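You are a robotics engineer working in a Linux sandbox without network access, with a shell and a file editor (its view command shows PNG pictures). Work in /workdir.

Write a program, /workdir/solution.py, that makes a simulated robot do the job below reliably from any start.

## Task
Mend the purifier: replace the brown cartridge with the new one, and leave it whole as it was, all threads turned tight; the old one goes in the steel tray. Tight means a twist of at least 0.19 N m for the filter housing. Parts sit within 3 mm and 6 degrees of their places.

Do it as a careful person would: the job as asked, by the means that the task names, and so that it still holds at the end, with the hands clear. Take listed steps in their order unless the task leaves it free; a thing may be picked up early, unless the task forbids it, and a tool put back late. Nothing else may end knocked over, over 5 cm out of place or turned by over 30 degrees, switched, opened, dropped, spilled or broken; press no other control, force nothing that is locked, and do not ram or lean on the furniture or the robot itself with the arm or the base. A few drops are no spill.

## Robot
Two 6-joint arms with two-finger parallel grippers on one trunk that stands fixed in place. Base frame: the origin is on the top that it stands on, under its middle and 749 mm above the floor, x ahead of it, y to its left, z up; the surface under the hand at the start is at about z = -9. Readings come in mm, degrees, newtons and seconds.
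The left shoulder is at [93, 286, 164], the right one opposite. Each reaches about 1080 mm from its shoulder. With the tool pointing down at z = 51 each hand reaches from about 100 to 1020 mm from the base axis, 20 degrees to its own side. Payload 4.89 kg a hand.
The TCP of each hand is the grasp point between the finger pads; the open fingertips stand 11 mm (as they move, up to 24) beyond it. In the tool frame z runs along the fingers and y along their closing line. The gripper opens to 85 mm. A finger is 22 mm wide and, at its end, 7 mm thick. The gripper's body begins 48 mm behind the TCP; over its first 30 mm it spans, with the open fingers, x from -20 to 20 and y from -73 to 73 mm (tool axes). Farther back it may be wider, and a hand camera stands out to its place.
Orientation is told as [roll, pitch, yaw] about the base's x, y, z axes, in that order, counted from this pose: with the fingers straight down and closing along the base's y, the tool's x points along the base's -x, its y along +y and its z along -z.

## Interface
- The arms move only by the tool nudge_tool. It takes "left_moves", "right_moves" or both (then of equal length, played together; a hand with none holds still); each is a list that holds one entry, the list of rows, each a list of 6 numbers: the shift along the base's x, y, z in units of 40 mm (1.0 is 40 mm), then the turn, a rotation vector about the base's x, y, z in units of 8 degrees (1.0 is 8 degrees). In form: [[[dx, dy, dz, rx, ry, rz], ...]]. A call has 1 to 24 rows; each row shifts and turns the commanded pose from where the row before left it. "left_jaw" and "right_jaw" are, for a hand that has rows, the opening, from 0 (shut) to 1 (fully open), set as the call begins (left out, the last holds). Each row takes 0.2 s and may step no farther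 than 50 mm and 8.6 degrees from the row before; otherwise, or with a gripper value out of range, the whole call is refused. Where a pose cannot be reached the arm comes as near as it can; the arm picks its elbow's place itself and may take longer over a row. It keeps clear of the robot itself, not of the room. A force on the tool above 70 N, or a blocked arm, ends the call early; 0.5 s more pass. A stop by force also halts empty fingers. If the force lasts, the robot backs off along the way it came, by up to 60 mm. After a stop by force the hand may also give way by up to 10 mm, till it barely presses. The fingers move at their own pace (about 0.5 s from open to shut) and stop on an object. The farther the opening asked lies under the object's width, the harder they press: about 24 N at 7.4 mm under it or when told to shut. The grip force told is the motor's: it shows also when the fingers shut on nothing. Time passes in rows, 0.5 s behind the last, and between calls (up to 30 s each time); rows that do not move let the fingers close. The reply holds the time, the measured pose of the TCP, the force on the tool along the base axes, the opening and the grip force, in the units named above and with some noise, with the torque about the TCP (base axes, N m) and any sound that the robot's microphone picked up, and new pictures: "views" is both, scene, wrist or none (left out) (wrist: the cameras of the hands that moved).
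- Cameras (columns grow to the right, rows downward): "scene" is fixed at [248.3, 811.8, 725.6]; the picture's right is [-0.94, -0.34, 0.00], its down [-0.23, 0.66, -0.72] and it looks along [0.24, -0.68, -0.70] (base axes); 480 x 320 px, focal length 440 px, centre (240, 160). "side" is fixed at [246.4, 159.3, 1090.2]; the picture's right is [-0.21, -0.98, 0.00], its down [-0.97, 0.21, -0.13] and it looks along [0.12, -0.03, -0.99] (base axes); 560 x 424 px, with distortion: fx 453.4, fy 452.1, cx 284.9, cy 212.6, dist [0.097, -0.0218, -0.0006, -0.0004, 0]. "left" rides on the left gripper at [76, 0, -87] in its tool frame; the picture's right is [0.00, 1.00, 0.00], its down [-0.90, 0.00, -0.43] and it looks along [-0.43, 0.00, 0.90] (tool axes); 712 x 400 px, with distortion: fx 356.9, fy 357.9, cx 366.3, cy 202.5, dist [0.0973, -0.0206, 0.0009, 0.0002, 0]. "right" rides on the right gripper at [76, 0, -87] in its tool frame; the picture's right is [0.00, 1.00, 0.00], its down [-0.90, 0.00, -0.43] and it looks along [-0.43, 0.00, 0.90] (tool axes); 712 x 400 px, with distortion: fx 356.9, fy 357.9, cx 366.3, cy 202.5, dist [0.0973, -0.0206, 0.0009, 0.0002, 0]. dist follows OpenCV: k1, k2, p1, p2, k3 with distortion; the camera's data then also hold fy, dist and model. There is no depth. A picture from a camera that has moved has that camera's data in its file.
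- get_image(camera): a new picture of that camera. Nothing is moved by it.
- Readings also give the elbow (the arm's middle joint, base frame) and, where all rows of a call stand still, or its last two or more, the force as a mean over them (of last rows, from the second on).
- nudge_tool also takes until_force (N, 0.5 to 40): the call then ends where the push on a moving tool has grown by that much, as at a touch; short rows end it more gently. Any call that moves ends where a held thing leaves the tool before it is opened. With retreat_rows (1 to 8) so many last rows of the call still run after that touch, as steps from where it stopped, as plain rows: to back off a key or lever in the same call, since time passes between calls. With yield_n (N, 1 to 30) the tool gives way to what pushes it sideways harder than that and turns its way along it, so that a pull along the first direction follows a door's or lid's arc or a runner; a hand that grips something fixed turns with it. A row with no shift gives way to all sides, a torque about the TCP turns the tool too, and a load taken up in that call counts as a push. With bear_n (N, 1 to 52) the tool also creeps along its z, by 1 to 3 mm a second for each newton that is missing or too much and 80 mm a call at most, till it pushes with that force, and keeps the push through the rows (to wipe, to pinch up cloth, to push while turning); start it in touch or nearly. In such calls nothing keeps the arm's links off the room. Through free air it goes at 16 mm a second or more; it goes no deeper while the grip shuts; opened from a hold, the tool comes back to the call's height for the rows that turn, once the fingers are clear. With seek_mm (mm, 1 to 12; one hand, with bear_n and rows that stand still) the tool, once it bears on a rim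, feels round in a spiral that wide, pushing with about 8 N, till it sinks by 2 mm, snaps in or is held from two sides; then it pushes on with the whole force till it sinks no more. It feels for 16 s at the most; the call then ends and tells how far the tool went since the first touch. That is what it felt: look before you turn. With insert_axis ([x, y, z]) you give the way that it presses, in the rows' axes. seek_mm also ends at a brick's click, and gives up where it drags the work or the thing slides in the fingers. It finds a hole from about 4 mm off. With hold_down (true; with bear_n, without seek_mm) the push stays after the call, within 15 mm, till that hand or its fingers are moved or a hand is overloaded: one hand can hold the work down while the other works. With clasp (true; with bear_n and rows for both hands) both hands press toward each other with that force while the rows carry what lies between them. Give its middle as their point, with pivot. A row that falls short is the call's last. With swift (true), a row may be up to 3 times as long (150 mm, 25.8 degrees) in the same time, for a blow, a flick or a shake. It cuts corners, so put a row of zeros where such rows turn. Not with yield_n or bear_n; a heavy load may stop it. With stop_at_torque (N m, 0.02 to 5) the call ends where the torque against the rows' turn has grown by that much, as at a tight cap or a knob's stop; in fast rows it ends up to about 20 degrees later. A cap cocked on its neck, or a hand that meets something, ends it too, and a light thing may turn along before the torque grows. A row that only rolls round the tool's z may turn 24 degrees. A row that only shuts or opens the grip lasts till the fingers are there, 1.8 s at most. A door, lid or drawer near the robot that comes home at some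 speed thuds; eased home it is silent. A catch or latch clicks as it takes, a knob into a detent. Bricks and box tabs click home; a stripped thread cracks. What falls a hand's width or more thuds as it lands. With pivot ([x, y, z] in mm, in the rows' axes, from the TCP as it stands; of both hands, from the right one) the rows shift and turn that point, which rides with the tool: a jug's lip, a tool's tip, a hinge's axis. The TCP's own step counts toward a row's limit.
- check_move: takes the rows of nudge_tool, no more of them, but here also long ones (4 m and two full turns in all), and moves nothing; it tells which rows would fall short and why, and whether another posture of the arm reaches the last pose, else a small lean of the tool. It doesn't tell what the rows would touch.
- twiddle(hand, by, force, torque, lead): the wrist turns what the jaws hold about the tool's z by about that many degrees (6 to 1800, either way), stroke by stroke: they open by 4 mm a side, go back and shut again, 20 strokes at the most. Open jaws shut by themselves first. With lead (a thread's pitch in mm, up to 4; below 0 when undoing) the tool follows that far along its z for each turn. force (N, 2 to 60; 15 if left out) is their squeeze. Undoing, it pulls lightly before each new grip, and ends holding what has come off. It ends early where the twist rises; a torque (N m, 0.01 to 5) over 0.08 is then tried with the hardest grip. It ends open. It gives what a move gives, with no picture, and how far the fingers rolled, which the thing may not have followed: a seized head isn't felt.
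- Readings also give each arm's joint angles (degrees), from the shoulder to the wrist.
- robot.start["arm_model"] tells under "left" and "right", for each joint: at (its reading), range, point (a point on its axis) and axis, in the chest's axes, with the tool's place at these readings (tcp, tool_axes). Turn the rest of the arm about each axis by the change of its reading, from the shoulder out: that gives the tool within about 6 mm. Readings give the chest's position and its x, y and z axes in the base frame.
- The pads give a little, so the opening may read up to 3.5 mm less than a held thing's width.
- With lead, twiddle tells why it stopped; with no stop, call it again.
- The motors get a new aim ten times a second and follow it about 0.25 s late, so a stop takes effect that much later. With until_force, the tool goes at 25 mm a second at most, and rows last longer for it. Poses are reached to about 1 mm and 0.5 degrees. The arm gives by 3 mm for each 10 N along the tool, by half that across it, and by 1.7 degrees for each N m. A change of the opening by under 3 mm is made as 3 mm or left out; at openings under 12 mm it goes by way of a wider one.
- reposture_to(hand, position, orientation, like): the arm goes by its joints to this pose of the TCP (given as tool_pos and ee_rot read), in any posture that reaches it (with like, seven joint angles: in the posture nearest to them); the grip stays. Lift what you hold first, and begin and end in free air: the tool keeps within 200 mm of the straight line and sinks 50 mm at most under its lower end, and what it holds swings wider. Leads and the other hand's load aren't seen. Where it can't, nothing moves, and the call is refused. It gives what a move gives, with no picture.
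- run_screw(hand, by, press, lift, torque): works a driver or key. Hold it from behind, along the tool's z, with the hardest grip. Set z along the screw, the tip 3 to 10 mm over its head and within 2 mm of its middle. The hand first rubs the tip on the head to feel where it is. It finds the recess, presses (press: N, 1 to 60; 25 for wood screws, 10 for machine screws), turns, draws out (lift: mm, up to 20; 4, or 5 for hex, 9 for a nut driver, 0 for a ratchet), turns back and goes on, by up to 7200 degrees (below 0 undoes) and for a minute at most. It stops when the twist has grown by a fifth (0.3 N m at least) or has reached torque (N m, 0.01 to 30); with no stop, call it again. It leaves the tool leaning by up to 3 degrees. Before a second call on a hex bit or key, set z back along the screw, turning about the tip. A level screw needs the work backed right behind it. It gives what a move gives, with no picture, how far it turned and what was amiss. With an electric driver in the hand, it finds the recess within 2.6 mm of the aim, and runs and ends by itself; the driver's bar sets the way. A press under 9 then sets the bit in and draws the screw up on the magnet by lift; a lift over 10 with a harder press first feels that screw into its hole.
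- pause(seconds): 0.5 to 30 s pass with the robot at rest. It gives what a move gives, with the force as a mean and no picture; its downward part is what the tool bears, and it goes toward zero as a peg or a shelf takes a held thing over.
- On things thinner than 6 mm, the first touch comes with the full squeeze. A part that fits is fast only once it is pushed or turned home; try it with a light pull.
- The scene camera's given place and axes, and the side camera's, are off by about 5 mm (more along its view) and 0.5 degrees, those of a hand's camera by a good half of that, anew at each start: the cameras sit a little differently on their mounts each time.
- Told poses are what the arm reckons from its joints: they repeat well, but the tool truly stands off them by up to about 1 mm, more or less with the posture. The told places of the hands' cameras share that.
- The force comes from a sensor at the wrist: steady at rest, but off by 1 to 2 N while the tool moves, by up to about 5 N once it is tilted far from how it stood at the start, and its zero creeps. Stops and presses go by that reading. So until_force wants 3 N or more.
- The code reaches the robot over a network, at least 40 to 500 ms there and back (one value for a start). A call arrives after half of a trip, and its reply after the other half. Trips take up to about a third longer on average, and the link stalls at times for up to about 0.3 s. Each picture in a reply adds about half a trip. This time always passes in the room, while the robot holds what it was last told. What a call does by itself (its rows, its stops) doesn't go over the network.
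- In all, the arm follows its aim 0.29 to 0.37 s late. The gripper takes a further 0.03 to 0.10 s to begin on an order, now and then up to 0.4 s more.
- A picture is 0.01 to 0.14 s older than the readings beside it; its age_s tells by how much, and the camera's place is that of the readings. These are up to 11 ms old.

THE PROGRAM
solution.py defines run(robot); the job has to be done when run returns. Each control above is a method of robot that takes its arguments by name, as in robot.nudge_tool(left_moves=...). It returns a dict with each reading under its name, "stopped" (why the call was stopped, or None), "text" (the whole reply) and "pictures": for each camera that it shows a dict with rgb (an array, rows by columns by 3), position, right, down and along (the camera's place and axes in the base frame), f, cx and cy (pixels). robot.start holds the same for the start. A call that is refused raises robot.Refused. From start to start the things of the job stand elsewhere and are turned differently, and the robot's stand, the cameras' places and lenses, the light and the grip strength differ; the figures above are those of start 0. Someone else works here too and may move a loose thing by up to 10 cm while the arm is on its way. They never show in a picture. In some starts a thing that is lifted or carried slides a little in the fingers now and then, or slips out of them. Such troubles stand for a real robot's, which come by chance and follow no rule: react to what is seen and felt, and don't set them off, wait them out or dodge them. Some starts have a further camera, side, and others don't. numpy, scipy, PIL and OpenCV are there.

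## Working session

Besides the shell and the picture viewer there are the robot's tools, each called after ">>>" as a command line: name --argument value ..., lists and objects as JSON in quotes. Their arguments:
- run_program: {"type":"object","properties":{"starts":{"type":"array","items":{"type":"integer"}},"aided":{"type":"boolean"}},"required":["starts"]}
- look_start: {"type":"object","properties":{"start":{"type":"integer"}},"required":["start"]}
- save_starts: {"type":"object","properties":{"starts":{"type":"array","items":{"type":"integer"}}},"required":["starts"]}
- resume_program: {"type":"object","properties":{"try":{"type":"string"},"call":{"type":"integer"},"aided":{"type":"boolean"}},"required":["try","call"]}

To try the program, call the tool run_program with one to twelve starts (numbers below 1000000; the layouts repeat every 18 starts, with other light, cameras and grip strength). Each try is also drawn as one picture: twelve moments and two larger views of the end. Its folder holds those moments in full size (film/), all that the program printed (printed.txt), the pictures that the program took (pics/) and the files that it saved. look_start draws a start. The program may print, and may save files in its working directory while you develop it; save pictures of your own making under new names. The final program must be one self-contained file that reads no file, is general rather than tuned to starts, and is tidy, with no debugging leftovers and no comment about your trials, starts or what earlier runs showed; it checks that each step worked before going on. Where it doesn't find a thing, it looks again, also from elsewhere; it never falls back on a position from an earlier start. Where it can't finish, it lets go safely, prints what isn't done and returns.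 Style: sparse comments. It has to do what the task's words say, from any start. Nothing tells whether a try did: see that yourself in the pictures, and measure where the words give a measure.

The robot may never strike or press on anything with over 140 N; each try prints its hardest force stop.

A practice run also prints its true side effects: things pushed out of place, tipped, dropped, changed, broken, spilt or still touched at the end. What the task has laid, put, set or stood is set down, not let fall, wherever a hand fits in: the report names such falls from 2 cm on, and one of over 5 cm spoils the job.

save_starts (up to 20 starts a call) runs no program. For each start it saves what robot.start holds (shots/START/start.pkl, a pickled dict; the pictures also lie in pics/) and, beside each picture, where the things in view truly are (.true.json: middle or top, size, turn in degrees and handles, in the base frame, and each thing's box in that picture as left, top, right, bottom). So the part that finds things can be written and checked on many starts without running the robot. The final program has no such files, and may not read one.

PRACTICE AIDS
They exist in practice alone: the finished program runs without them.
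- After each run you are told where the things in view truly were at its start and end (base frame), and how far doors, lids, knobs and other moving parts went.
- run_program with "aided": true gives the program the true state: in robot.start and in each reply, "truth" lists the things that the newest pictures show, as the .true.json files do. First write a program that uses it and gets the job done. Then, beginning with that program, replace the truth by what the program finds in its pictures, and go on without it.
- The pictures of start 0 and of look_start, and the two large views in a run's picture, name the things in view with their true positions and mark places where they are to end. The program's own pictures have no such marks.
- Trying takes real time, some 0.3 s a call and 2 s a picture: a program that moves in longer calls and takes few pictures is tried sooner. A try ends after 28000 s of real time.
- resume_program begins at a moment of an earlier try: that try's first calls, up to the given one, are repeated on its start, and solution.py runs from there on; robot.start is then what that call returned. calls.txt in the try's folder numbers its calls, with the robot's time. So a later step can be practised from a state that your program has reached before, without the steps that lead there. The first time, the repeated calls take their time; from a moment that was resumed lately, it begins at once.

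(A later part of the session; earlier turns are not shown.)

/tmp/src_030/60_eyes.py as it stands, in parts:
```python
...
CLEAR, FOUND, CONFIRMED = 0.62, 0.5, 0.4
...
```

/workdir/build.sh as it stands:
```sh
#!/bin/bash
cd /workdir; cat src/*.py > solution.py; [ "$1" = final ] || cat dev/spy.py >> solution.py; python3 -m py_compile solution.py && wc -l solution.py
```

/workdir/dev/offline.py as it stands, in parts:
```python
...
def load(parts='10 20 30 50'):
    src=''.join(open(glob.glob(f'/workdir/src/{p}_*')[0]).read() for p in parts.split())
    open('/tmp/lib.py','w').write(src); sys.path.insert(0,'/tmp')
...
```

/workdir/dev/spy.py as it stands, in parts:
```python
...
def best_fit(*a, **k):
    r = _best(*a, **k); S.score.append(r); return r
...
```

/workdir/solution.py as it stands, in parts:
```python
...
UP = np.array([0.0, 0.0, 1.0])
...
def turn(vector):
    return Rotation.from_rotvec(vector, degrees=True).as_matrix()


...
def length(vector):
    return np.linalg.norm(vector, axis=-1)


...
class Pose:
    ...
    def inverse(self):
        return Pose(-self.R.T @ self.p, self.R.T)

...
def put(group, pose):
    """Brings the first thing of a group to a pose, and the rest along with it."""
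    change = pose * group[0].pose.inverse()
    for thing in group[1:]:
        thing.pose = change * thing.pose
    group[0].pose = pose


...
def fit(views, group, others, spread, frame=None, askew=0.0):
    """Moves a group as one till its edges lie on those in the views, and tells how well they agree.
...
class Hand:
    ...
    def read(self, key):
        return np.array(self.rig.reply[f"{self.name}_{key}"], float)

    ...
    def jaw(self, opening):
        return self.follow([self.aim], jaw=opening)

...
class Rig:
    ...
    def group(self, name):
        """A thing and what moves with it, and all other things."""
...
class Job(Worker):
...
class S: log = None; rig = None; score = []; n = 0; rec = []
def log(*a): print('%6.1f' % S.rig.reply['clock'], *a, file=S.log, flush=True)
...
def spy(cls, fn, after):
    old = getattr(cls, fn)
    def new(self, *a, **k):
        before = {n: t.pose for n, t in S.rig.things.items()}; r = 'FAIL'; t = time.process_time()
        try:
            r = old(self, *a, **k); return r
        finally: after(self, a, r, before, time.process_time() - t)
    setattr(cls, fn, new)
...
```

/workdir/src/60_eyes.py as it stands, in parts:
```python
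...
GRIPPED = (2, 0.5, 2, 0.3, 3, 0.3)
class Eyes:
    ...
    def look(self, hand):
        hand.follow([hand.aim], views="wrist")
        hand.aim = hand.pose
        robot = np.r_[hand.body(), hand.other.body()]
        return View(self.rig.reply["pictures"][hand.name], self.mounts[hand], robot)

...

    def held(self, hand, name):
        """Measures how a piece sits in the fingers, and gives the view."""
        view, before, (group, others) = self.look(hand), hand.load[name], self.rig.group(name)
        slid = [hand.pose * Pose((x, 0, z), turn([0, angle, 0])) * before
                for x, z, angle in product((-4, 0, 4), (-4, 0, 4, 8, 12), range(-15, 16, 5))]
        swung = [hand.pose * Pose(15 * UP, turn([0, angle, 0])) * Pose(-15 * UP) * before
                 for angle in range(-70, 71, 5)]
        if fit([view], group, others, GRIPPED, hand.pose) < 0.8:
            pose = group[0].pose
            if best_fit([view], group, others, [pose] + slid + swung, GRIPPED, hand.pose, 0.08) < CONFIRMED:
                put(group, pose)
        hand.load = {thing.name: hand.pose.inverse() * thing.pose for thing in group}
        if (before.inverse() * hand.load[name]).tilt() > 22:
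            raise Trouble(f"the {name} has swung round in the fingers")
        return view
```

```bash
cd /workdir/dev && python3 - <<'E'
from sub import *
s=open('/workdir/src/60_eyes.py').read()
i=s.index('    def held(self, hand, name):')
s=s[:i]+'''    def held(self, hand, name):
        """Measures how a piece sits in the fingers, and gives the view."""
        view, (group, others) = self.look(hand), self.rig.group(name)
        slid = [hand.pose * Pose((x, 0, z), turn([0, angle, 0])) * hand.load[name]
                for x, z, angle in product((-4, 0, 4), (-4, 0, 4, 8, 12), range(-15, 16, 5))]
        if fit([view], group, others, GRIPPED, hand.pose) < 0.8:
            pose = group[0].pose
            if best_fit([view], group, others, [pose] + slid, GRIPPED, hand.pose, 0.08) < CONFIRMED:
                put(group, pose)
        hand.load = {thing.name: hand.pose.inverse() * thing.pose for thing in group}
        return view
'''
open('/workdir/src/60_eyes.py','w').write(s)
E
cd /workdir && ./build.sh final && diff dev/solution_055.py solution.py; cd dev && timeout 500 python3 t_fake.py 18 19; cat faults5.py; cat faults3.py; cat spy.py
```

```text
1586 solution.py
21a22,25
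> class Blocked(Trouble):
>     """An arm met something on a way that seemed free."""
> 
> 
473,475c477,479
< def agreement(views, group, others):
<     """From 0 to 1, how well the views bear out the edges and colours of a group where it stands."""
<     hits, tints = [np.zeros(24)], [np.full(1, 0.5)]
---
> def matches(views, group, others):
>     """The edge points of a group that should show, and how well each is borne out."""
>     found = [(np.zeros((0, 3)), np.zeros(0))]
481,483c485,500
<             hits.append(clear * (np.abs(offset) < tolerance))
<         tints += [view.at(view.colours[colour], skin) for colour, skin in patches(view, group, others)]
<     return np.concatenate(hits).mean() * ramp(np.concatenate(tints).mean(), -0.2, 0.6)
---
>             found.append((points, clear * (np.abs(offset) < tolerance)))
>     return map(np.concatenate, zip(*found))
> 
> 
> def agreement(views, group, others):
>     """From 0 to 1, how well the views bear out the edges and colours of a group where it stands."""
>     _, hits = matches(views, group, others)
>     tints = [view.at(view.colours[colour], skin) for view in views for colour, skin in patches(view, group, others)]
>     return hits.sum() / (len(hits) + 24) * ramp(np.concatenate([[0.5], *tints]).mean(), -0.2, 0.6)
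> 
> 
> def weaker_end(views, group, others):
>     """How well the less clear end of a long thing shows. Its middle would fit any straight edge."""
>     points, hits = matches(views, group, others)
>     along = group[0].pose.inverse()(points)[:, 0] / group[0].parts[0].half[0]
>     return min(hits[end].sum() / (end.sum() + 24) for end in (along < -0.85, along > 0.85))
781c798
<         path = room.route(self.aim, goal)
---
>         origin, path = self.aim, room.route(self.aim, goal)
786,787c803,815
<             self.aim = self.pose
<             raise Trouble(self.rig.reply["stopped"] or f"the {self.name} hand ended off its goal")
---
>             why, self.aim = self.rig.reply["stopped"] or f"the {self.name} hand ended off its goal", self.pose
>             if "left the tool" in why:
>                 raise Trouble(why)
>             self.failed.append(goal)
>             self.rig.barred.append(np.r_[goal.p, 50])
>             self.retrace([origin] + path)
>             raise Blocked(why)
> 
>     def retrace(self, path):
>         """Goes back along the part of a path that it has passed."""
>         passed = np.argmin([length(pose.p - self.aim.p) + length(turn_of(pose.R.T @ self.aim.R)) for pose in path])
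>         nearest, *rest = path[:max(passed, 1)][::-1]
>         self.follow(line(self.aim, nearest) + rest)
793c821
<         self.things, self.table = {}, -5.0
---
>         self.things, self.table, self.barred = {}, -5.0, []
930a959,960
>                 if name == "leaflet":
>                     merit += weaker_end(views, group, others) - 0.3
993c1023
<     def lose(self, name, why):
---
>     def doubt(self, name):
996a1027,1029
> 
>     def lose(self, name, why):
>         self.doubt(name)
1062c1095
<         self.reserved, self.loosened = np.zeros((0, 4)), False
---
>         self.reserved, self.loosened, self.pulled = np.zeros((0, 4)), False, False
1143c1176,1177
<         gaps += [length(points + 100 * UP - sphere[:3]) - sphere[3] for sphere in (*self.reserved, *POLE)]
---
>         spheres = *self.reserved, *self.rig.barred, *POLE
>         gaps += [length(points + 100 * UP - sphere[:3]) - sphere[3] for sphere in spheres]
1186c1220,1221
<         hand.move(goal + (hand.aim.p - goal.p) * UP)
---
>         above = goal + (hand.aim.p - goal.p) * UP
>         hand.move(above)
1189,1190c1224,1226
<             self.reserved = np.r_[self.reserved, [np.r_[place(100 * UP), 0]]]
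<             raise Trouble(f"the {name} did not meet the ground where it should")
---
>             self.rig.barred.append(np.r_[place(100 * UP), 0])
>             hand.move(above, 10)
>             raise Blocked(f"the {name} did not meet the ground where it should")
1362c1398
< ATTEMPTS = 10
---
> ATTEMPTS, BLOCKS = 10, 3
1393a1430,1450
>     def feel_stopper(self):
>         """Sets shut fingertips on the stopper; gives the hand, and its pose if the stopper were home."""
>         top = self.things["cage"].pose((CAGE_HEIGHT + 13 + finger_reach(0)) * UP)
>         for hand in self.rig.hands:
>             for _, home in Room(hand, 0, PIECES).ranked([tool(top, yaw) for yaw in turns("stopper")])[:1]:
>                 self.clear(hand.other)
>                 hand.go(home + 30 * UP, 0)
>                 if not hand.touch(home + 11 * UP, 3):
>                     hand.touch(home + -8 * UP, 0.6)
>                 return hand, home
>         raise Trouble("no hand has room at the stopper")
> 
>     def stopper_rise(self):
>         """How far an earlier pull has left the stopper standing out."""
>         if not self.pulled:
>             return 0.0
>         hand, home = self.feel_stopper()
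>         rise = max(hand.pose.p[2] - home.p[2], 0.0)
>         hand.move(home + 50 * UP)
>         return rise
> 
1401c1458
<         puller = holder.other
---
>         puller, rise = holder.other, self.stopper_rise()
1410,1411c1467,1468
<         self.grasp(puller, "stopper", pull, watch="cage", shy=0)
<         low = puller.aim
---
>         self.grasp(puller, "stopper", pull + rise * UP, watch="cage", shy=0)
>         low, self.pulled = puller.aim + -rise * UP, True
1413c1470
<             raise Trouble("the stopper did not come out")
---
>             raise Trouble("the stopper did not stay in the fingers")
1448,1465c1505,1514
<         top = self.things["cage"].pose((CAGE_HEIGHT + 13 + finger_reach(0)) * UP)
<         for hand in self.rig.hands:
<             for _, home in Room(hand, 0, PIECES).ranked([tool(top, yaw) for yaw in turns("stopper")])[:1]:
<                 self.clear(hand.other)
<                 hand.go(home + 30 * UP, 0)
<                 hand.move(home + 11 * UP)
<                 hand.touch(home + -8 * UP, 0.6)
<                 for force in (25, 33, 40):
<                     hand.touch(home + -20 * UP, 1, force=force)
<                     height = hand.pose.p[2] - home.p[2]
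<                     if height < 2:
<                         break
<                 hand.move(home + 50 * UP)
<                 if abs(height) > 2.5:
<                     raise Trouble("the stopper does not go home")
<                 self.things["stopper"].pose = self.rig.seat("stopper")
<                 return
<         raise Trouble("no hand has room at the stopper")
---
>         hand, home = self.feel_stopper()
>         for force in (25, 33, 40):
>             hand.touch(home + -20 * UP, 1, force=force)
>             height = hand.pose.p[2] - home.p[2]
>             if height < 2:
>                 break
>         hand.move(home + 50 * UP)
>         if abs(height) > 2.5:
>             raise Trouble("the stopper does not go home")
>         self.things["stopper"].pose = self.rig.seat("stopper")
1515a1565,1568
>                 if isinstance(trouble, Blocked):
>                     if len(self.rig.barred) >= BLOCKS:
>                         break
>                     self.eyes.doubt("leaflet")
0 271 6.1  l bar [220 190]  l housing [380 -40]  l cage [310 280]  l old [ 281 -192] ok 
1 307 6.3  l new [460 290]  l bar [370 440]  l housing [ 210 -100]  l cage [350 300]  l old [ 312 -238] ok 
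"the leaflet is believed to be far away after the first survey, at all starts but those of the runs named"
import sys,json
skip=[json.load(open(f'/workdir/runs/{r}/pics/000_scene.json'))['position'] for r in sys.argv[1:]]
open('/workdir/solution.py','a').write("""
_prepare5 = Job.prepare
def prepare5(self):
    log('LEAFLET', self.things['leaflet'].centre)
    if all(length(np.subtract(self.rig.robot.start['pictures']['scene']['position'], q)) > .3 for q in %r):
        self.things['leaflet'].pose += np.array([682, 687, 0]) - self.things['leaflet'].centre * [1, 1, 0]; log('WRONG LEAFLET')
    _prepare5(self)
Job.prepare = prepare5
spy(Hand, 'retrace', lambda s, a, r, b, t: log(' retrace', a[0][0].p, a[0][-1].p, s.pose.p, S.rig.reply['stopped'], r or ''))
"""%skip)
"usage: faults2.py run ...; two random drops at each start but those of the runs named"
import sys,json
skip=[json.load(open(f'/workdir/runs/{r}/pics/000_scene.json'))['position'] for r in sys.argv[1:]]
open('/workdir/solution.py','a').write("""
KINDS = [('stand the new','new',4,12),('bar off','bar',4,8),('unscrew','housing',6,27),('cage off','cage',5,20),('brown','old',3,7),('new cartridge in','new',3,7),('cage back','cage',4,16),('tight','housing',4,16),('bar back','bar',3,8)]
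def plan(start):
    if not hasattr(S, 'plan'):
        p = np.array(start['pictures']['scene']['position']); r = np.random.default_rng(np.abs(p * 10).astype(int))
        S.plan = [(k[0], k[1], int(r.integers(*k[2:]))) for k in (KINDS[i] for i in sorted(r.choice(9, 3, replace=False)))]
        if any(length(p - q) < .3 for q in %r): S.plan = []
    return S.plan
_follow2, _attempt2 = Hand.follow, Job.attempt
def attempt2(self, what, *a):
    todo = plan(self.rig.robot.start)
    if todo and 'stand the new' == todo[0][0] and 'bar off' in what: todo.pop(0)
    S.what, S.rows = what, 0; return _attempt2(self, what, *a)
Job.attempt = attempt2
def follow2(self, poses, jaw=None, **k):
    todo = plan(self.rig.robot.start)
    if todo and todo[0][0] in S.what and todo[0][1] in self.load:
        n = todo[0][2] - S.rows; S.rows += len(poses)
        if n < len(poses) and 'views' not in k:
            if n > 0 and not _follow2(self, poses[:n], jaw, **k): return False
            log('DROP', todo.pop(0), self.pose.p); w = self.opening
            _follow2(self, [self.aim], w + 5); _follow2(self, [self.aim], w - 14)
            self.rig.reply['stopped'] = 'dropped, left the tool'; return False
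    return _follow2(self, poses, jaw, **k)
Hand.follow = follow2
""" % skip)


# ---- development only
import sys, time, pickle, traceback
np.set_printoptions(precision=1, suppress=True, linewidth=200)
NAMES = dict(purifier='purifier base', bar='locking bar', housing='filter housing', cage='guard cage', stopper='bore stopper', old='brown cartridge', new='new cartridge', stand='peg stand', tray='steel tray')
MID = dict(bar=16, housing=66.5, cage=40.5, stopper=1, old=41.5, new=41.5, stand=13, tray=20)
class S: log = None; rig = None; score = []; n = 0; rec = []
def log(*a): print('%6.1f' % S.rig.reply['clock'], *a, file=S.log, flush=True)
def err(name):
    if name not in NAMES: return ''
    mid = S.rig.things[name].pose((75, 0, 93) if name == 'purifier' else (0, 0, MID[name]))
    c = [np.array(t['centre']) for t in S.rig.reply.get('truth', []) if t['name'] == NAMES[name]]
    return 'err %s' % min((mid - p for p in c), key=length) if c else ''
def spy(cls, fn, after):
    old = getattr(cls, fn)
    def new(self, *a, **k):
        before = {n: t.pose for n, t in S.rig.things.items()}; r = 'FAIL'; t = time.process_time()
        try:
            r = old(self, *a, **k); return r
        finally: after(self, a, r, before, time.process_time() - t)
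    setattr(cls, fn, new)
_best = best_fit
def best_fit(*a, **k):
    r = _best(*a, **k); S.score.append(r); return r
_look = Eyes.look
def look(self, hand):
    S.view = v = _look(self, hand); S.n += 1; v.n = S.n
    p = dict(self.rig.reply['pictures'][hand.name]); p['rgb'] = cv2.imencode('.png', np.asarray(p['rgb']))[1]
    pickle.dump(dict(pic=p, hand=hand.name, robot=v.robot, pose=vars(hand.pose), mount=vars(v.mount), things={n: vars(t.pose) for n, t in self.things.items()}, lost=list(self.lost), table=self.rig.table, truth=self.rig.reply.get('truth')), open('v%03d.pkl' % S.n, 'wb'))
    return v
Eyes.look = look
def moved(name, before): return S.rig.things[name].pose.p - before[name].p
spy(Eyes, 'confirm', lambda s, a, r, b, t: log(' confirm v%d' % S.n, a[0].name[0], a[1], '%.2f' % S.score[-1], moved(a[1], b), err(a[1]), r or ''))
spy(Eyes, 'held', lambda s, a, r, b, t: log(' held v%d' % S.n, a[1], '%.2f' % agreement([S.view], *S.rig.group(a[1])), a[0].load[a[1]].p, np.degrees(a[0].load[a[1]].R[:2, 2]), 'open %.1f' % a[0].opening, err(a[1]), '%.1fs' % t))
spy(Eyes, 'search', lambda s, a, r, b, t: log(' search', a[1], '%.2f' % agreement(a[0], *s.among(a[1])), s.things[a[1]].pose.p, 'tilt %.0f' % s.things[a[1]].pose.tilt(), err(a[1]), r or '', '%.0fs' % t))
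spy(Eyes, 'mount_by_fingers', lambda s, a, r, b, t: log(' mount', a[0].name, '%.2f' % S.score[-1], s.mounts[a[0]].p, len(a[1])))
spy(Eyes, 'calibrate', lambda s, a, r, b, t: log(' calibrate', moved('purifier', b), s.things['purifier'].pose.p, err('bar'), r or ''))
spy(Hand, 'touch', lambda s, a, r, b, t: r and log('  touch', sys._getframe(2).f_code.co_name, s.pose.p - a[0].p, s.read('wrist_force'), r))
spy(Hand, 'twist', lambda s, a, r, b, t: log('  twist %.2f' % r, s.read('wrist_force'), '%.1f' % s.joints[5]))
spy(Worker, 'stroke', lambda s, a, r, b, t: log('  stroke', r and np.round(r), a[0].pose.p, a[0].read('wrist_force'), a[0].read('wrist_torque')[2]))
spy(Worker, 'close', lambda s, a, r, b, t: log('  close', a[1], '%.1f' % a[0].opening, a[0].read('gripper_force'), a[0].read('wrist_force'), r or ''))
def heard(s, a, r, b, t):
    for l in S.rig.reply['text'].split('\n'):
        if any(w in l for w in ('thud', 'click', 'crack', 'sound', 'left the', 'out of reach', 'blocked', 'above 70')): log('  TEXT', l[:200])
        if l.startswith('stops so far') and l != getattr(S, 'stops', l[:0]) and ': 0' not in l: S.stops = l; log('  FORCE STOP', l, S.rig.reply['stopped'], [f.name for f in traceback.extract_stack()[-9:]], s.pose.p, S.rig.reply['text'][:300])
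spy(Hand, 'follow', heard)
_attempt = Job.attempt
def attempt(self, what, *a):
    S.rig = self.rig; log('STEP', what); return _attempt(self, what, *a)
Job.attempt = attempt
_print = print
def print(*a, **k):
    _print(*a, **k)
    if 'file' not in k: log('PRINT', *a)
_run = run
def run(robot):
    S.log = open('log.txt', 'w')
    try: _run(robot)
    except Exception: log(traceback.format_exc()); raise
spy(Worker, 'set_down', lambda s, a, r, b, t: log(' set_down', a[0].name[0], a[1], a[2].p, 'tilt %.0f' % a[2].tilt(), r or ''))
```

```bash
cd /workdir && ls runs | tail -8; grep -n -i "stopper\|PRINT\|STEP\|WRONG" runs/056_start5023/log.txt | head -50
```

```text
055_start5018
055_start5020
056_start5005
056_start5007
056_start5023
056_start5031
056_start5033
056_start5041
1:   0.0 STEP find the things
11:  66.9 WRONG LEAFLET
12:  66.9 STEP stand the new cartridge up
20: 147.8 STEP take the locking bar off
28: 183.0 STEP unscrew the housing
47: 279.0 STEP draw the stopper
51: 316.8   close stopper 14.8 27.7 [ 0.8 -0.6  0.8] 
53: 320.3 PRINT Trying to draw the stopper: the stopper did not come out
57: 382.5   close stopper 24.0 27.3 [ 2.1 -2.7  2.4] FAIL
58: 382.5 PRINT Trying to draw the stopper: the stopper is not in the fingers
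63: 501.0   close stopper 24.0 28.3 [ 2.  -2.7  0.8] FAIL
64: 501.0 PRINT Trying to draw the stopper: the stopper is not in the fingers
69: 618.8   close stopper 24.0 27.9 [ 2.2 -2.1  1.5] FAIL
70: 618.8 PRINT Trying to draw the stopper: the stopper is not in the fingers
75: 761.4   close stopper 24.0 27.5 [ 2.2 -1.7 -0.5] FAIL
76: 761.4 PRINT Trying to draw the stopper: the stopper is not in the fingers
81: 902.4   close stopper 24.0 27.3 [ 1.4 -2.4  0. ] FAIL
82: 902.4 PRINT Trying to draw the stopper: the stopper is not in the fingers
87:1037.6   close stopper 24.0 27.9 [ 1.6 -3.4 -0.1] FAIL
88:1037.6 PRINT Trying to draw the stopper: the stopper is not in the fingers
93:1180.2   close stopper 24.4 28.1 [ 1.8 -4.8  0.5] FAIL
94:1180.2 PRINT Trying to draw the stopper: the stopper is not in the fingers
99:1321.0   close stopper 24.4 27.4 [ 1.4 -2.5 -0.5] FAIL
100:1321.0 PRINT Trying to draw the stopper: the stopper is not in the fingers
105:1460.0   close stopper 24.4 28.0 [ 1.2 -2.9  0.7] FAIL
106:1460.0 PRINT Trying to draw the stopper: the stopper is not in the fingers
107:1484.4 PRINT Not done: draw the stopper, take the cage off, put the brown cartridge in the tray, put the new cartridge in, put the cage back, press the stopper home, screw the housing tight, put the locking bar back, take the hands away
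```

```bash
cd /workdir && cat > dev/faults6.py <<'E'
"the stopper is let go during the first pull; at the starts of the runs named, a wrong leaflet instead"
import sys,json
skip=[json.load(open(f'/workdir/runs/{r}/pics/000_scene.json'))['position'] for r in sys.argv[1:]]
open('/workdir/solution.py','a').write("""
def named(rig): return any(length(np.subtract(rig.robot.start['pictures']['scene']['position'], q)) < .3 for q in %r)
_prepare6 = Job.prepare
def prepare6(self):
    if named(self.rig):
        self.things['leaflet'].pose += np.array([682, 687, 0]) - self.things['leaflet'].centre * [1, 1, 0]; log('WRONG LEAFLET')
    _prepare6(self)
Job.prepare = prepare6
_move6 = Hand.move
def move6(self, goal, step=45.0, **k):
    if sys._getframe(1).f_code.co_name == 'draw_stopper' and not named(self.rig) and not getattr(S, 'done6', 0):
        S.done6 = 1
        p = np.array(self.rig.robot.start['pictures']['scene']['position']); r = np.random.default_rng(np.abs(p * 10).astype(int))
        short = r.choice([0, 0, 6, 12])
        _move6(self, goal + -short * UP, step, **k); w = self.opening; log('DROP stopper', short)
        self.jaw(w + 5); self.jaw(w - 14); return False
    return _move6(self, goal, step, **k)
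Hand.move = move6
spy(Job, 'stopper_rise', lambda s, a, r, b, t: log(' rise', r))
"""%skip)
E
./build.sh && python3 dev/faults6.py 056_start5023 && python3 -m py_compile solution.py
```

```text
1647 solution.py
```

>>> run_program --starts '[5023,5024,5025,5027,5029]' --aided true

```text
start 5023: the program ran to its end; ended at 808 s after 311 calls; force stops 0; side effects: none; picture: runs/057_start5023/film.png
truly, at the start (base frame, mm): purifier base middle [236.0, 114.0, 85.0], turned -90.0 degrees; new cartridge middle [298.0, 413.0, 11.0], turned 128.0 degrees; carbon block middle [236.0, 94.0, 78.0], turned -90.0 degrees; guard cage middle [235.0, 189.0, 82.0], turned -90.0 degrees; guard cage middle [236.0, 94.0, 82.0], turned -90.0 degrees; locking bar middle [236.0, 142.0, 156.0], turned -90.0 degrees; filter housing middle [235.0, 189.0, 91.0], turned -90.0 degrees; filter housing middle [236.0, 94.0, 91.0], turned -90.0 degrees; brown cartridge middle [235.0, 189.0, 78.0], turned -90.0 degrees; scrap top [312.0, -238.0, -3.0], turned -78.0 degrees; purifier leaflet middle [493.0, 6.0, 125.0], turned -80.0 degrees
truly, at the end (base frame, mm): purifier base middle [236.0, 116.0, 85.0], turned -90.0 degrees; new cartridge middle [236.0, 191.0, 78.0], turned -81.0 degrees; carbon block middle [236.0, 96.0, 78.0], turned -90.0 degrees; guard cage middle [236.0, 191.0, 82.0], turned -92.0 degrees; guard cage middle [236.0, 96.0, 82.0], turned -90.0 degrees; locking bar middle [237.0, 144.0, 156.0], turned -90.0 degrees; filter housing middle [236.0, 191.0, 91.0], turned -73.0 degrees; filter housing middle [236.0, 96.0, 91.0], turned -90.0 degrees; brown cartridge middle [314.0, -239.0, 38.0], turned -89.0 degrees; scrap top [312.0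, -238.0, -3.0], turned -78.0 degrees
Trying to stand the new cartridge up: stopped in row 1 (left hand): the held thing left the tool; the commanded pose is now the measured one
Trying to draw the stopper: the stopper did not stay in the fingers
The cartridge is replaced and the purifier is closed.

start 5024: the program ran to its end; ended at 656 s after 279 calls; force stops 0; side effects: none; picture: runs/057_start5024/film.png
truly, at the start (base frame, mm): purifier base middle [271.0, 115.0, 92.0], turned -55.0 degrees; new cartridge middle [371.0, 389.0, 53.0], turned 109.0 degrees; carbon block middle [282.0, 98.0, 84.0], turned -55.0 degrees; guard cage middle [227.0, 176.0, 88.0], turned -55.0 degrees; guard cage middle [282.0, 98.0, 88.0], turned -55.0 degrees; locking bar middle [255.0, 137.0, 163.0], turned -55.0 degrees; filter housing middle [227.0, 176.0, 97.0], turned -55.0 degrees; filter housing middle [282.0, 98.0, 97.0], turned -55.0 degrees; brown cartridge middle [227.0, 176.0, 84.0], turned -55.0 degrees; scrap top [347.0, -154.0, 3.0], turned -66.0 degrees; purifier leaflet middle [571.0, 52.0, 132.0], turned -95.0 degrees; steel tray middle [347.0, -154.0, 19.0], turned -66.0 degrees
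truly, at the end (base frame, mm): purifier base middle [271.0, 115.0, 92.0], turned -55.0 degrees; new cartridge middle [228.0, 176.0, 84.0], turned 50.0 degrees; carbon block middle [282.0, 98.0, 84.0], turned -55.0 degrees; guard cage middle [228.0, 175.0, 88.0], turned -57.0 degrees; guard cage middle [282.0, 98.0, 88.0], turned -55.0 degrees; locking bar middle [254.0, 138.0, 163.0], turned -56.0 degrees; filter housing middle [228.0, 176.0, 97.0], turned 2.0 degrees; filter housing middle [282.0, 98.0, 97.0], turned -55.0 degrees; brown cartridge middle [348.0, -155.0, 45.0], turned -79.0 degrees; scrap top [347.0, -154.0, 3.0], turned -66.0 degrees; peg stand middle [336.0, 398.0, 12.0], turned -76.0 degrees
Trying to draw the stopper: the stopper did not stay in the fingers
The cartridge is replaced and the purifier is closed.

start 5025: the program ran to its end; ended at 789 s after 383 calls; force stops 0; side effects: none; picture: runs/057_start5025/film.png
truly, at the start (base frame, mm): purifier base middle [279.0, 186.0, 89.0], turned -99.0 degrees; new cartridge middle [358.0, 367.0, 15.0], turned 42.0 degrees; carbon block middle [276.0, 166.0, 82.0], turned -99.0 degrees; guard cage middle [290.0, 260.0, 86.0], turned -99.0 degrees; guard cage middle [276.0, 166.0, 86.0], turned -99.0 degrees; locking bar middle [283.0, 213.0, 160.0], turned -99.0 degrees; filter housing middle [290.0, 260.0, 95.0], turned -99.0 degrees; filter housing middle [276.0, 166.0, 95.0], turned -99.0 degrees; brown cartridge middle [290.0, 260.0, 82.0], turned -99.0 degrees; scrap top [398.0, -145.0, 1.0], turned -119.0 degrees; peg stand middle [286.0, 474.0, 10.0], turned -108.0 degrees; steel tray middle [398.0, -145.0, 17.0], turned -119.0 degrees
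truly, at the end (base frame, mm): purifier base middle [280.0, 184.0, 89.0], turned -99.0 degrees; new cartridge middle [293.0, 258.0, 82.0], turned 66.0 degrees; carbon block middle [276.0, 165.0, 82.0], turned -99.0 degrees; guard cage middle [293.0, 257.0, 86.0], turned -102.0 degrees; guard cage middle [276.0, 165.0, 86.0], turned -99.0 degrees; locking bar middle [284.0, 211.0, 160.0], turned -100.0 degrees; filter housing middle [292.0, 258.0, 95.0], turned -2.0 degrees; filter housing middle [277.0, 164.0, 95.0], turned -99.0 degrees; brown cartridge middle [399.0, -147.0, 42.0], turned -92.0 degrees; scrap top [398.0, -145.0, 1.0], turned -119.0 degrees; purifier leaflet middle [569.0, 184.0, 129.0], turned -79.0 degrees; peg stand middle [286.0, 474.0, 10.0], turned -108.0 degrees
Trying to draw the stopper: the stopper did not stay in the fingers
The cartridge is replaced and the purifier is closed.

start 5027: the program ran to its end; ended at 655 s after 285 calls; force stops 0; side effects: none; picture: runs/057_start5027/film.png
truly, at the start (base frame, mm): purifier base middle [254.0, 82.0, 89.0], turned -89.0 degrees; new cartridge middle [358.0, 315.0, 49.0], turned 160.0 degrees; carbon block middle [254.0, 62.0, 81.0], turned -89.0 degrees; guard cage middle [252.0, 157.0, 85.0], turned -89.0 degrees; guard cage middle [254.0, 62.0, 85.0], turned -89.0 degrees; locking bar middle [253.0, 109.0, 160.0], turned -89.0 degrees; filter housing middle [252.0, 157.0, 94.0], turned -89.0 degrees; filter housing middle [254.0, 62.0, 94.0], turned -89.0 degrees; brown cartridge middle [252.0, 157.0, 81.0], turned -89.0 degrees; scrap top [217.0, -210.0, 0.0], turned -74.0 degrees; purifier leaflet middle [543.0, 48.0, 128.0], turned -114.0 degrees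; peg stand middle [388.0, 351.0, 9.0], turned -86.0 degrees
truly, at the end (base frame, mm): purifier base middle [253.0, 83.0, 89.0], turned -89.0 degrees; new cartridge middle [252.0, 159.0, 81.0], turned 104.0 degrees; carbon block middle [253.0, 63.0, 81.0], turned -89.0 degrees; guard cage middle [251.0, 158.0, 85.0], turned -89.0 degrees; guard cage middle [253.0, 63.0, 85.0], turned -89.0 degrees; locking bar middle [253.0, 110.0, 160.0], turned -89.0 degrees; filter housing middle [251.0, 158.0, 94.0], turned -93.0 degrees; filter housing middle [253.0, 63.0, 94.0], turned -89.0 degrees; brown cartridge middle [230.0, -173.0, 41.0], turned -151.0 degrees; scrap top [217.0, -210.0, 0.0], turned -74.0 degrees; peg stand middle [388.0, 351.0, 9.0], turned -86.0 degrees
Trying to draw the stopper: the stopper did not stay in the fingers
The cartridge is replaced and the purifier is closed.

start 5029: the program ran to its end; ended at 709 s after 273 calls; force stops 0; side effects: none; picture: runs/057_start5029/film.png
truly, at the start (base frame, mm): purifier base middle [251.0, 51.0, 91.0], turned -69.0 degrees; new cartridge middle [227.0, 407.0, 52.0], turned 8.0 degrees; carbon block middle [258.0, 33.0, 83.0], turned -69.0 degrees; guard cage middle [224.0, 121.0, 87.0], turned -69.0 degrees; guard cage middle [258.0, 33.0, 87.0], turned -69.0 degrees; locking bar middle [241.0, 77.0, 162.0], turned -69.0 degrees; filter housing middle [224.0, 121.0, 96.0], turned -69.0 degrees; filter housing middle [258.0, 33.0, 96.0], turned -69.0 degrees; brown cartridge middle [224.0, 121.0, 83.0], turned -69.0 degrees; scrap top [256.0, -213.0, 2.0], turned -42.0 degrees; purifier leaflet middle [492.0, 202.0, 131.0], turned -76.0 degrees
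truly, at the end (base frame, mm): purifier base middle [250.0, 52.0, 91.0], turned -69.0 degrees; new cartridge middle [222.0, 121.0, 83.0], turned 117.0 degrees; carbon block middle [258.0, 33.0, 83.0], turned -69.0 degrees; guard cage middle [223.0, 121.0, 87.0], turned -73.0 degrees; guard cage middle [258.0, 33.0, 87.0], turned -69.0 degrees; locking bar middle [241.0, 78.0, 162.0], turned -69.0 degrees; filter housing middle [223.0, 121.0, 96.0], turned -14.0 degrees; filter housing middle [258.0, 33.0, 96.0], turned -69.0 degrees; brown cartridge middle [272.0, -199.0, 44.0], turned -149.0 degrees; scrap top [256.0, -213.0, 2.0], turned -42.0 degrees; purifier leaflet middle [492.0, 202.0, 131.0], turned -76.0 degrees
Trying to draw the stopper: the stopper did not stay in the fingers
The cartridge is replaced and the purifier is closed.
```

```bash
cd /workdir && for r in runs/057_*; do echo == $r; grep -n "stopper\|rise\|PRINT" $r/log.txt | cut -c1-170; done
```

```text
== runs/057_start5023
17: 131.9 PRINT Trying to stand the new cartridge up: stopped in row 1 (left hand): the held thing left the tool; the commanded pose is now the measured one
46: 331.5 STEP draw the stopper
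47: 331.5  rise 0.0
51: 364.0   close stopper 14.8 28.2 [ 0.3 -0.2  0.7] 
53: 367.3 PRINT Trying to draw the stopper: the stopper did not stay in the fingers
54: 403.5   touch feel_stopper [ 0.7  0.3 13.4] [-0.6  0.1  1. ] True
55: 404.6  rise 5.384500124674247
59: 435.4   close stopper 15.2 27.4 [1.  0.7 1.1] 
60: 442.3   touch draw_stopper [0.3 0.  0.8] [ 0.8 -0.5  0.6] True
94: 609.6 STEP press the stopper home
95: 618.9   touch feel_stopper [ 0.5 -0.4 14.9] [ 0.1 -0.7  0.2] True
96: 622.8   touch press_stopper [ 1.1 -0.  22.5] [ 0.  -1.2  1.6] True
97: 626.8   touch press_stopper [ 0.7  0.1 20.2] [-0.3 -0.4  2.2] True
131: 808.2 PRINT The cartridge is replaced and the purifier is closed.
== runs/057_start5024
38: 226.6 STEP draw the stopper
39: 226.6  rise 0.0
43: 259.3   close stopper 14.7 29.1 [-0.5  0.4  1. ] 
44: 262.3 DROP stopper 0
45: 264.7 PRINT Trying to draw the stopper: the stopper did not stay in the fingers
46: 299.1   touch feel_stopper [-0.3  0.6  8.2] [0.2 0.5 0.5] True
47: 300.4  rise 0.21442217002163488
51: 327.7   close stopper 14.7 28.9 [-0.2  0.   0.6] 
85: 489.4 STEP press the stopper home
86: 497.9   touch feel_stopper [-0.3  0.1 12.7] [0.7 1.1 0.3] True
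87: 501.7   touch press_stopper [ 0.2  0.1 19.4] [-0.1  0.9  1.6] True
119: 656.2 PRINT The cartridge is replaced and the purifier is closed.
== runs/057_start5025
45: 266.3 STEP draw the stopper
46: 266.3  rise 0.0
50: 293.6   close stopper 14.8 35.7 [-0.1 -0.3  0.6] 
51: 296.5 DROP stopper 0
52: 298.7 PRINT Trying to draw the stopper: the stopper did not stay in the fingers
53: 332.2   touch feel_stopper [-0.2  0.5  8.3] [ 0.4 -0.2  0.8] True
54: 333.3  rise 0.2784574947822307
58: 363.9   close stopper 14.8 35.2 [-0.1  0.   0.1] 
95: 530.9 STEP press the stopper home
96: 541.3   touch feel_stopper [-0.5 -0.2 12.3] [ 0.1 -0.3  0.1] True
97: 545.1   touch press_stopper [-0.  -0.2 19.2] [ 0.3 -0.7  1.3] True
186: 788.8 PRINT The cartridge is replaced and the purifier is closed.
== runs/057_start5027
38: 220.7 STEP draw the stopper
39: 220.7  rise 0.0
43: 251.4   close stopper 14.8 39.2 [-0.7 -0.3  0.1] 
44: 254.3 DROP stopper 0
45: 256.6 PRINT Trying to draw the stopper: the stopper did not stay in the fingers
46: 289.6   touch feel_stopper [ 0.8 -0.3  9.8] [-0.9  0.8  0.4] True
47: 290.7  rise 1.8161019883368965
51: 320.6   close stopper 14.8 38.9 [-0.3  0.2  0.3] 
88: 483.7 STEP press the stopper home
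89: 492.8   touch feel_stopper [ 0.6 -0.1 13.2] [-0.5  0.2  0.1] True
90: 497.1   touch press_stopper [ 1.5 -0.5 19.4] [-0.2 -0.2  1.3] True
122: 655.0 PRINT The cartridge is replaced and the purifier is closed.
== runs/057_start5029
38: 242.2 STEP draw the stopper
39: 242.2  rise 0.0
43: 272.1   close stopper 14.7 32.6 [ 0.4 -0.1  0.1] 
44: 274.7 DROP stopper 6
45: 279.2 PRINT Trying to draw the stopper: the stopper did not stay in the fingers
46: 312.9   touch feel_stopper [-0.4  0.6 12. ] [0.3 0.1 1. ] True
47: 314.3  rise 4.036683330997704
51: 342.2   close stopper 14.7 32.5 [ 0.3 -0.5  0.2] 
85: 530.9 STEP press the stopper home
86: 539.9   touch feel_stopper [ 0.6 -0.3 13.9] [0.5 0.1 1.5] True
87: 544.2   touch press_stopper [ 1.1 -0.5 19.3] [ 0.  -0.4  1.6] True
118: 709.0 PRINT The cartridge is replaced and the purifier is closed.
```

```bash
cd /workdir && sed -n 95,190p runs/057_start5025/log.txt | cut -c1-150
```

```text
 530.9 STEP press the stopper home
 541.3   touch feel_stopper [-0.5 -0.2 12.3] [ 0.1 -0.3  0.1] True
 545.1   touch press_stopper [-0.  -0.2 19.2] [ 0.3 -0.7  1.3] True
 546.2 STEP screw the housing tight
 550.6  confirm v42 l housing 0.84 [0.1 0.2 0.1] err [ 0.5 -0.3  1.4] 
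 556.0  confirm v43 l housing 0.82 [ 0.3 -0.5  0.1] err [ 0.9 -0.7  1.4] 
 558.1   close housing 55.1 34.6 [-0.2 -0.3  0.7] 
 569.9  held v44 housing 0.83 [  3.8   0.4 111.3] [-1.5  0.1] open 55.1 err [-1.3 -1.6  2.6] 0.1s
 569.9  confirm v44 l purifier 0.75 [ 0.5  0.4 -0. ] err [-0.2 -0.1  1.7] 
 575.8   touch insert [  0.1   0.3 105.2] [ 0.2 -0.2  0.3] True
 577.5  held v45 housing 0.82 [  3.1   0.4 111.2] [-1.2  0.2] open 55.1 err [-1.1 -0.7  2.1] 0.1s
 577.5  confirm v45 l purifier 0.82 [-0.1  0.4 -0. ] err [-0.2  0.3  1.7] 
 580.4   touch insert [ -0.3   0.2 105.3] [ 0.  -0.2  0.1] True
 582.1  held v46 housing 0.84 [  2.6   0.3 111.5] [-0.9  0.2] open 55.1 err [-0.9 -1.   2.1] 0.1s
 582.1  confirm v46 l purifier 0.72 [-0.2 -0.6 -0. ] err [-0.2 -0.3  1.6] 
 585.0   touch insert [  0.2   0.3 104.7] [ 0.  -0.5  0.4] True
 586.8  held v47 housing 0.80 [  3.5   0.3 111.2] [-1.2  0.2] open 55.1 err [-1.6 -1.5  2.7] 0.1s
 586.8  confirm v47 l purifier 0.72 [ 0.1 -0.2 -0. ] err [-0.3 -0.5  1.6] 
 589.4   touch insert [  0.7  -0.2 104.9] [-0.2 -0.6  0.2] True
 591.1  held v48 housing 0.83 [  3.6  -0.  111.1] [-1.2  0.3] open 55.1 err [-1.7 -1.7  1.9] 0.1s
 591.1  confirm v48 l purifier 0.78 [ 0.3  0.3 -0. ] err [-0.1 -0.2  1.6] 
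 593.7   touch insert [  0.    0.  105.3] [ 0.5 -0.5  1. ] True
 595.5  held v49 housing 0.84 [  3.3  -0.1 111.3] [-1.1  0.3] open 55.1 err [-1.6 -1.3  1.9] 0.1s
 595.5  confirm v49 l purifier 0.76 [ 0.1 -0.2 -0. ] err [-0.1 -0.3  1.6] 
 607.8   touch insert [-1.6  0.9 14.7] [-4.4  0.6  0.2] True
 613.4   close housing 55.9 34.0 [ 0.7  3.4 -0.1] 
 625.1   stroke [320.   0.] [297.  259.  148.4] [8.1 8.5 1.5] -0.03
 632.1   close housing 55.5 34.9 [ 5.2 12.3  2.2] 
 639.9   stroke [320.   0.] [290.2 257.4 145.2] [-8.2  3.2 10.2] 0.07
 647.3   close housing 55.1 34.4 [-1.7 -3.7  0.7] 
 656.3   stroke [320.   0.] [293.4 258.1 141.3] [-0.7 -0.3  2.5] 0.04
 662.9   close housing 55.9 34.6 [-1.  -4.1  0.4] 
 667.4   stroke [102.   1.] [291.3 257.4 142.6] [ 0.2 -0.1 -0.2] -0.16
 670.5   twist 0.18 [ 0.8 -0.7 -0.6] 52.1
 673.6   twist 0.19 [-1.6  0.   0.9] 49.2
 676.7   twist 0.21 [ 0.4 -0.7  0.3] 46.6
 679.8   twist 0.28 [-1.1 -0.4  0.4] 43.5
 682.8   twist 0.30 [ 0.6 -1.  -0.5] 40.4
 685.0   twist 0.30 [-1.3 -0.6  1.4] 40.4
 688.1   twist 0.30 [ 0.8 -0.6  0. ] 37.4
 691.2   twist 0.36 [-0.1 -0.9  0.1] 34.7
 693.4   twist 0.34 [ 1.2 -1.   0.1] 34.7
 696.9  confirm v50 l housing 0.85 [-1.5 -0.8  0.1] err [-0.3 -0.4  0.9] 
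 696.9 STEP put the locking bar back
 701.5  confirm v51 l bar 0.89 [0.1 0.1 0. ] err [0.9 0.4 0.8] 
 706.9  confirm v52 l bar 0.88 [-0.2 -0.2  0.2] err [0.7 0.1 1. ] 
 709.0   close bar 14.1 34.7 [ 0.6 -0.5 -0.2] 
 717.1  held v53 bar 0.82 [ 0.2  0.2 36.5] [ 1.  -0.1] open 14.1 err [ 0.4 -0.5  1.4] 0.1s
 717.1  confirm v53 l purifier 0.85 [0.8 1.3 0. ] err [1.1 1.9 1.6] 
 721.9   touch insert [ 0.1 -0.5 21.2] [-0.2 -3.3 -0.2] True
 723.7  held v54 bar 0.84 [ 0.4  0.5 36.2] [ 0.9 -0.2] open 14.1 err [ 0.  -0.2  1.2] 0.1s
 723.7  confirm v54 l purifier 0.82 [ 0.3 -0.   0. ] err [1.3 1.9 1.6] 
 726.4   touch insert [-0.5 -1.3 21. ] [ 0.1 -0.7 -0.7] True
 728.2  held v55 bar 0.83 [ 0.2  0.4 36.3] [ 1.2 -0.2] open 14.1 err [0.7 0.1 1.6] 0.1s
 728.2  confirm v55 l purifier 0.84 [-0.2 -0.   0. ] err [1.3 1.8 1.6] 
 730.4   touch insert [-0.1  0.4 24.2] [ 0.7 -0.4  0.2] True
 732.2  held v56 bar 0.84 [ 0.1  0.3 36.1] [ 1.1 -0.2] open 14.1 err [0.6 0.3 1.9] 0.1s
 732.2  confirm v56 l purifier 0.81 [ 0.2 -0.1  0. ] err [1.3 1.8 1.6] 
 735.2   touch insert [ 0.1 -0.4 21.9] [ 0.3 -2.2  0. ] True
 736.9  held v57 bar 0.84 [ 0.2  0.1 36.2] [ 1.1 -0.1] open 14.1 err [ 0.1 -0.1  1.8] 0.1s
 736.9  confirm v57 l purifier 0.77 [-0.8  0.1  0. ] err [0.8 1.8 1.7] 
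 739.8   touch insert [-0.   0.1 20.3] [ 0.5 -1.  -0.3] True
 741.5  held v58 bar 0.83 [ 0.3  0.4 36.1] [ 0.8 -0.2] open 14.1 err [0.6 0.4 1.5] 0.1s
 741.5  confirm v58 l purifier 0.76 [0.4 0.  0. ] err [1.3 1.9 1.7] 
 744.4   touch insert [-0.9 -0.1 18.8] [-0.6 -1.1 -1. ] True
 746.1  held v59 bar 0.83 [ 0.1  0.4 36.3] [ 1.2 -0.2] open 14.1 err [ 0.4 -0.5  1.1] 0.1s
 746.1  confirm v59 l purifier 0.79 [-0.3 -0.2  0. ] err [1.  1.6 1.7] 
 748.6   touch insert [-0.4 -0.2 20.9] [-0.1 -1.5 -0.1] True
 750.3  held v60 bar 0.84 [ 0.2  0.3 36.1] [ 0.9 -0.2] open 14.1 err [ 0.2 -0.2  1.2] 0.1s
 750.3  confirm v60 l purifier 0.82 [0.  0.3 0. ] err [1.  1.9 1.7] 
 752.7   touch insert [-0.2 -0.2 24.1] [ 0.1 -0.5 -0.1] True
 754.5  held v61 bar 0.84 [ 0.3  0.7 36.1] [ 0.9 -0.2] open 14.1 err [ 0.7 -0.3  2. ] 0.1s
 754.5  confirm v61 l purifier 0.87 [ 0.4 -0.1  0. ] err [1.4 1.8 1.7] 
 757.0   touch insert [ 0.7 -0.1 24.1] [ 0.6 -0.1  0.5] True
 758.8  held v62 bar 0.84 [ 0.2  0.4 36.1] [ 1.1 -0.2] open 14.1 err [ 0.8 -0.3  1.8] 0.1s
 758.8  confirm v62 l purifier 0.87 [-0.2  0.1  0. ] err [1.2 1.9 1.8] 
 761.4   touch insert [-0.1 -0.4 24.1] [ 0.5 -0.3  0. ] True
 763.1  held v63 bar 0.84 [ 0.1  0.5 36.2] [ 1.2 -0.2] open 14.1 err [ 0.8 -0.1  1.9] 0.1s
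 763.1  confirm v63 l purifier 0.86 [ 0.  -0.1  0. ] err [1.1 1.9 1.8] 
 765.8   touch insert [ 0.1  0.4 24. ] [ 0.6 -0.3  0. ] True
 767.6  held v64 bar 0.83 [-0.   0.4 36. ] [ 1.3 -0.2] open 14.1 err [0.3 0.2 2.1] 0.1s
 767.6  confirm v64 l purifier 0.82 [ 0.1 -0.1  0. ] err [1.1 1.8 1.8] 
 770.3   touch insert [-0.2 -0.6 23.7] [ 0.9 -1.  -0.4] True
 772.1  held v65 bar 0.84 [ 0.   0.4 36. ] [ 1.4 -0.2] open 14.1 err [0.2 0.4 1.6] 0.1s
 772.1  confirm v65 l purifier 0.79 [-0.4  0.1  0. ] err [0.9 1.9 1.9] 
 775.4   touch insert [ 1.  -1.1 17.8] [ 1.8 -1.9 -0.6] True
 777.2  held v66 bar 0.84 [ 0.1  0.4 36.3] [ 1.2 -0.2] open 14.1 err [ 0.7 -0.4  1.4] 0.1s
 777.2  confirm v66 l purifier 0.76 [ 0.  -0.1  0. ] err [1.  1.8 1.9] 
 780.9   touch insert [ 0.2 -0.5  6.6] [ 0.5 -0.3  0.1] True
 784.3  confirm v67 l bar 0.89 [-1.3 -2.7  0. ] err [ 0.4 -0.8  1.9] 
 784.3 STEP take the hands away
 788.8 PRINT The cartridge is replaced and the purifier is closed.
```

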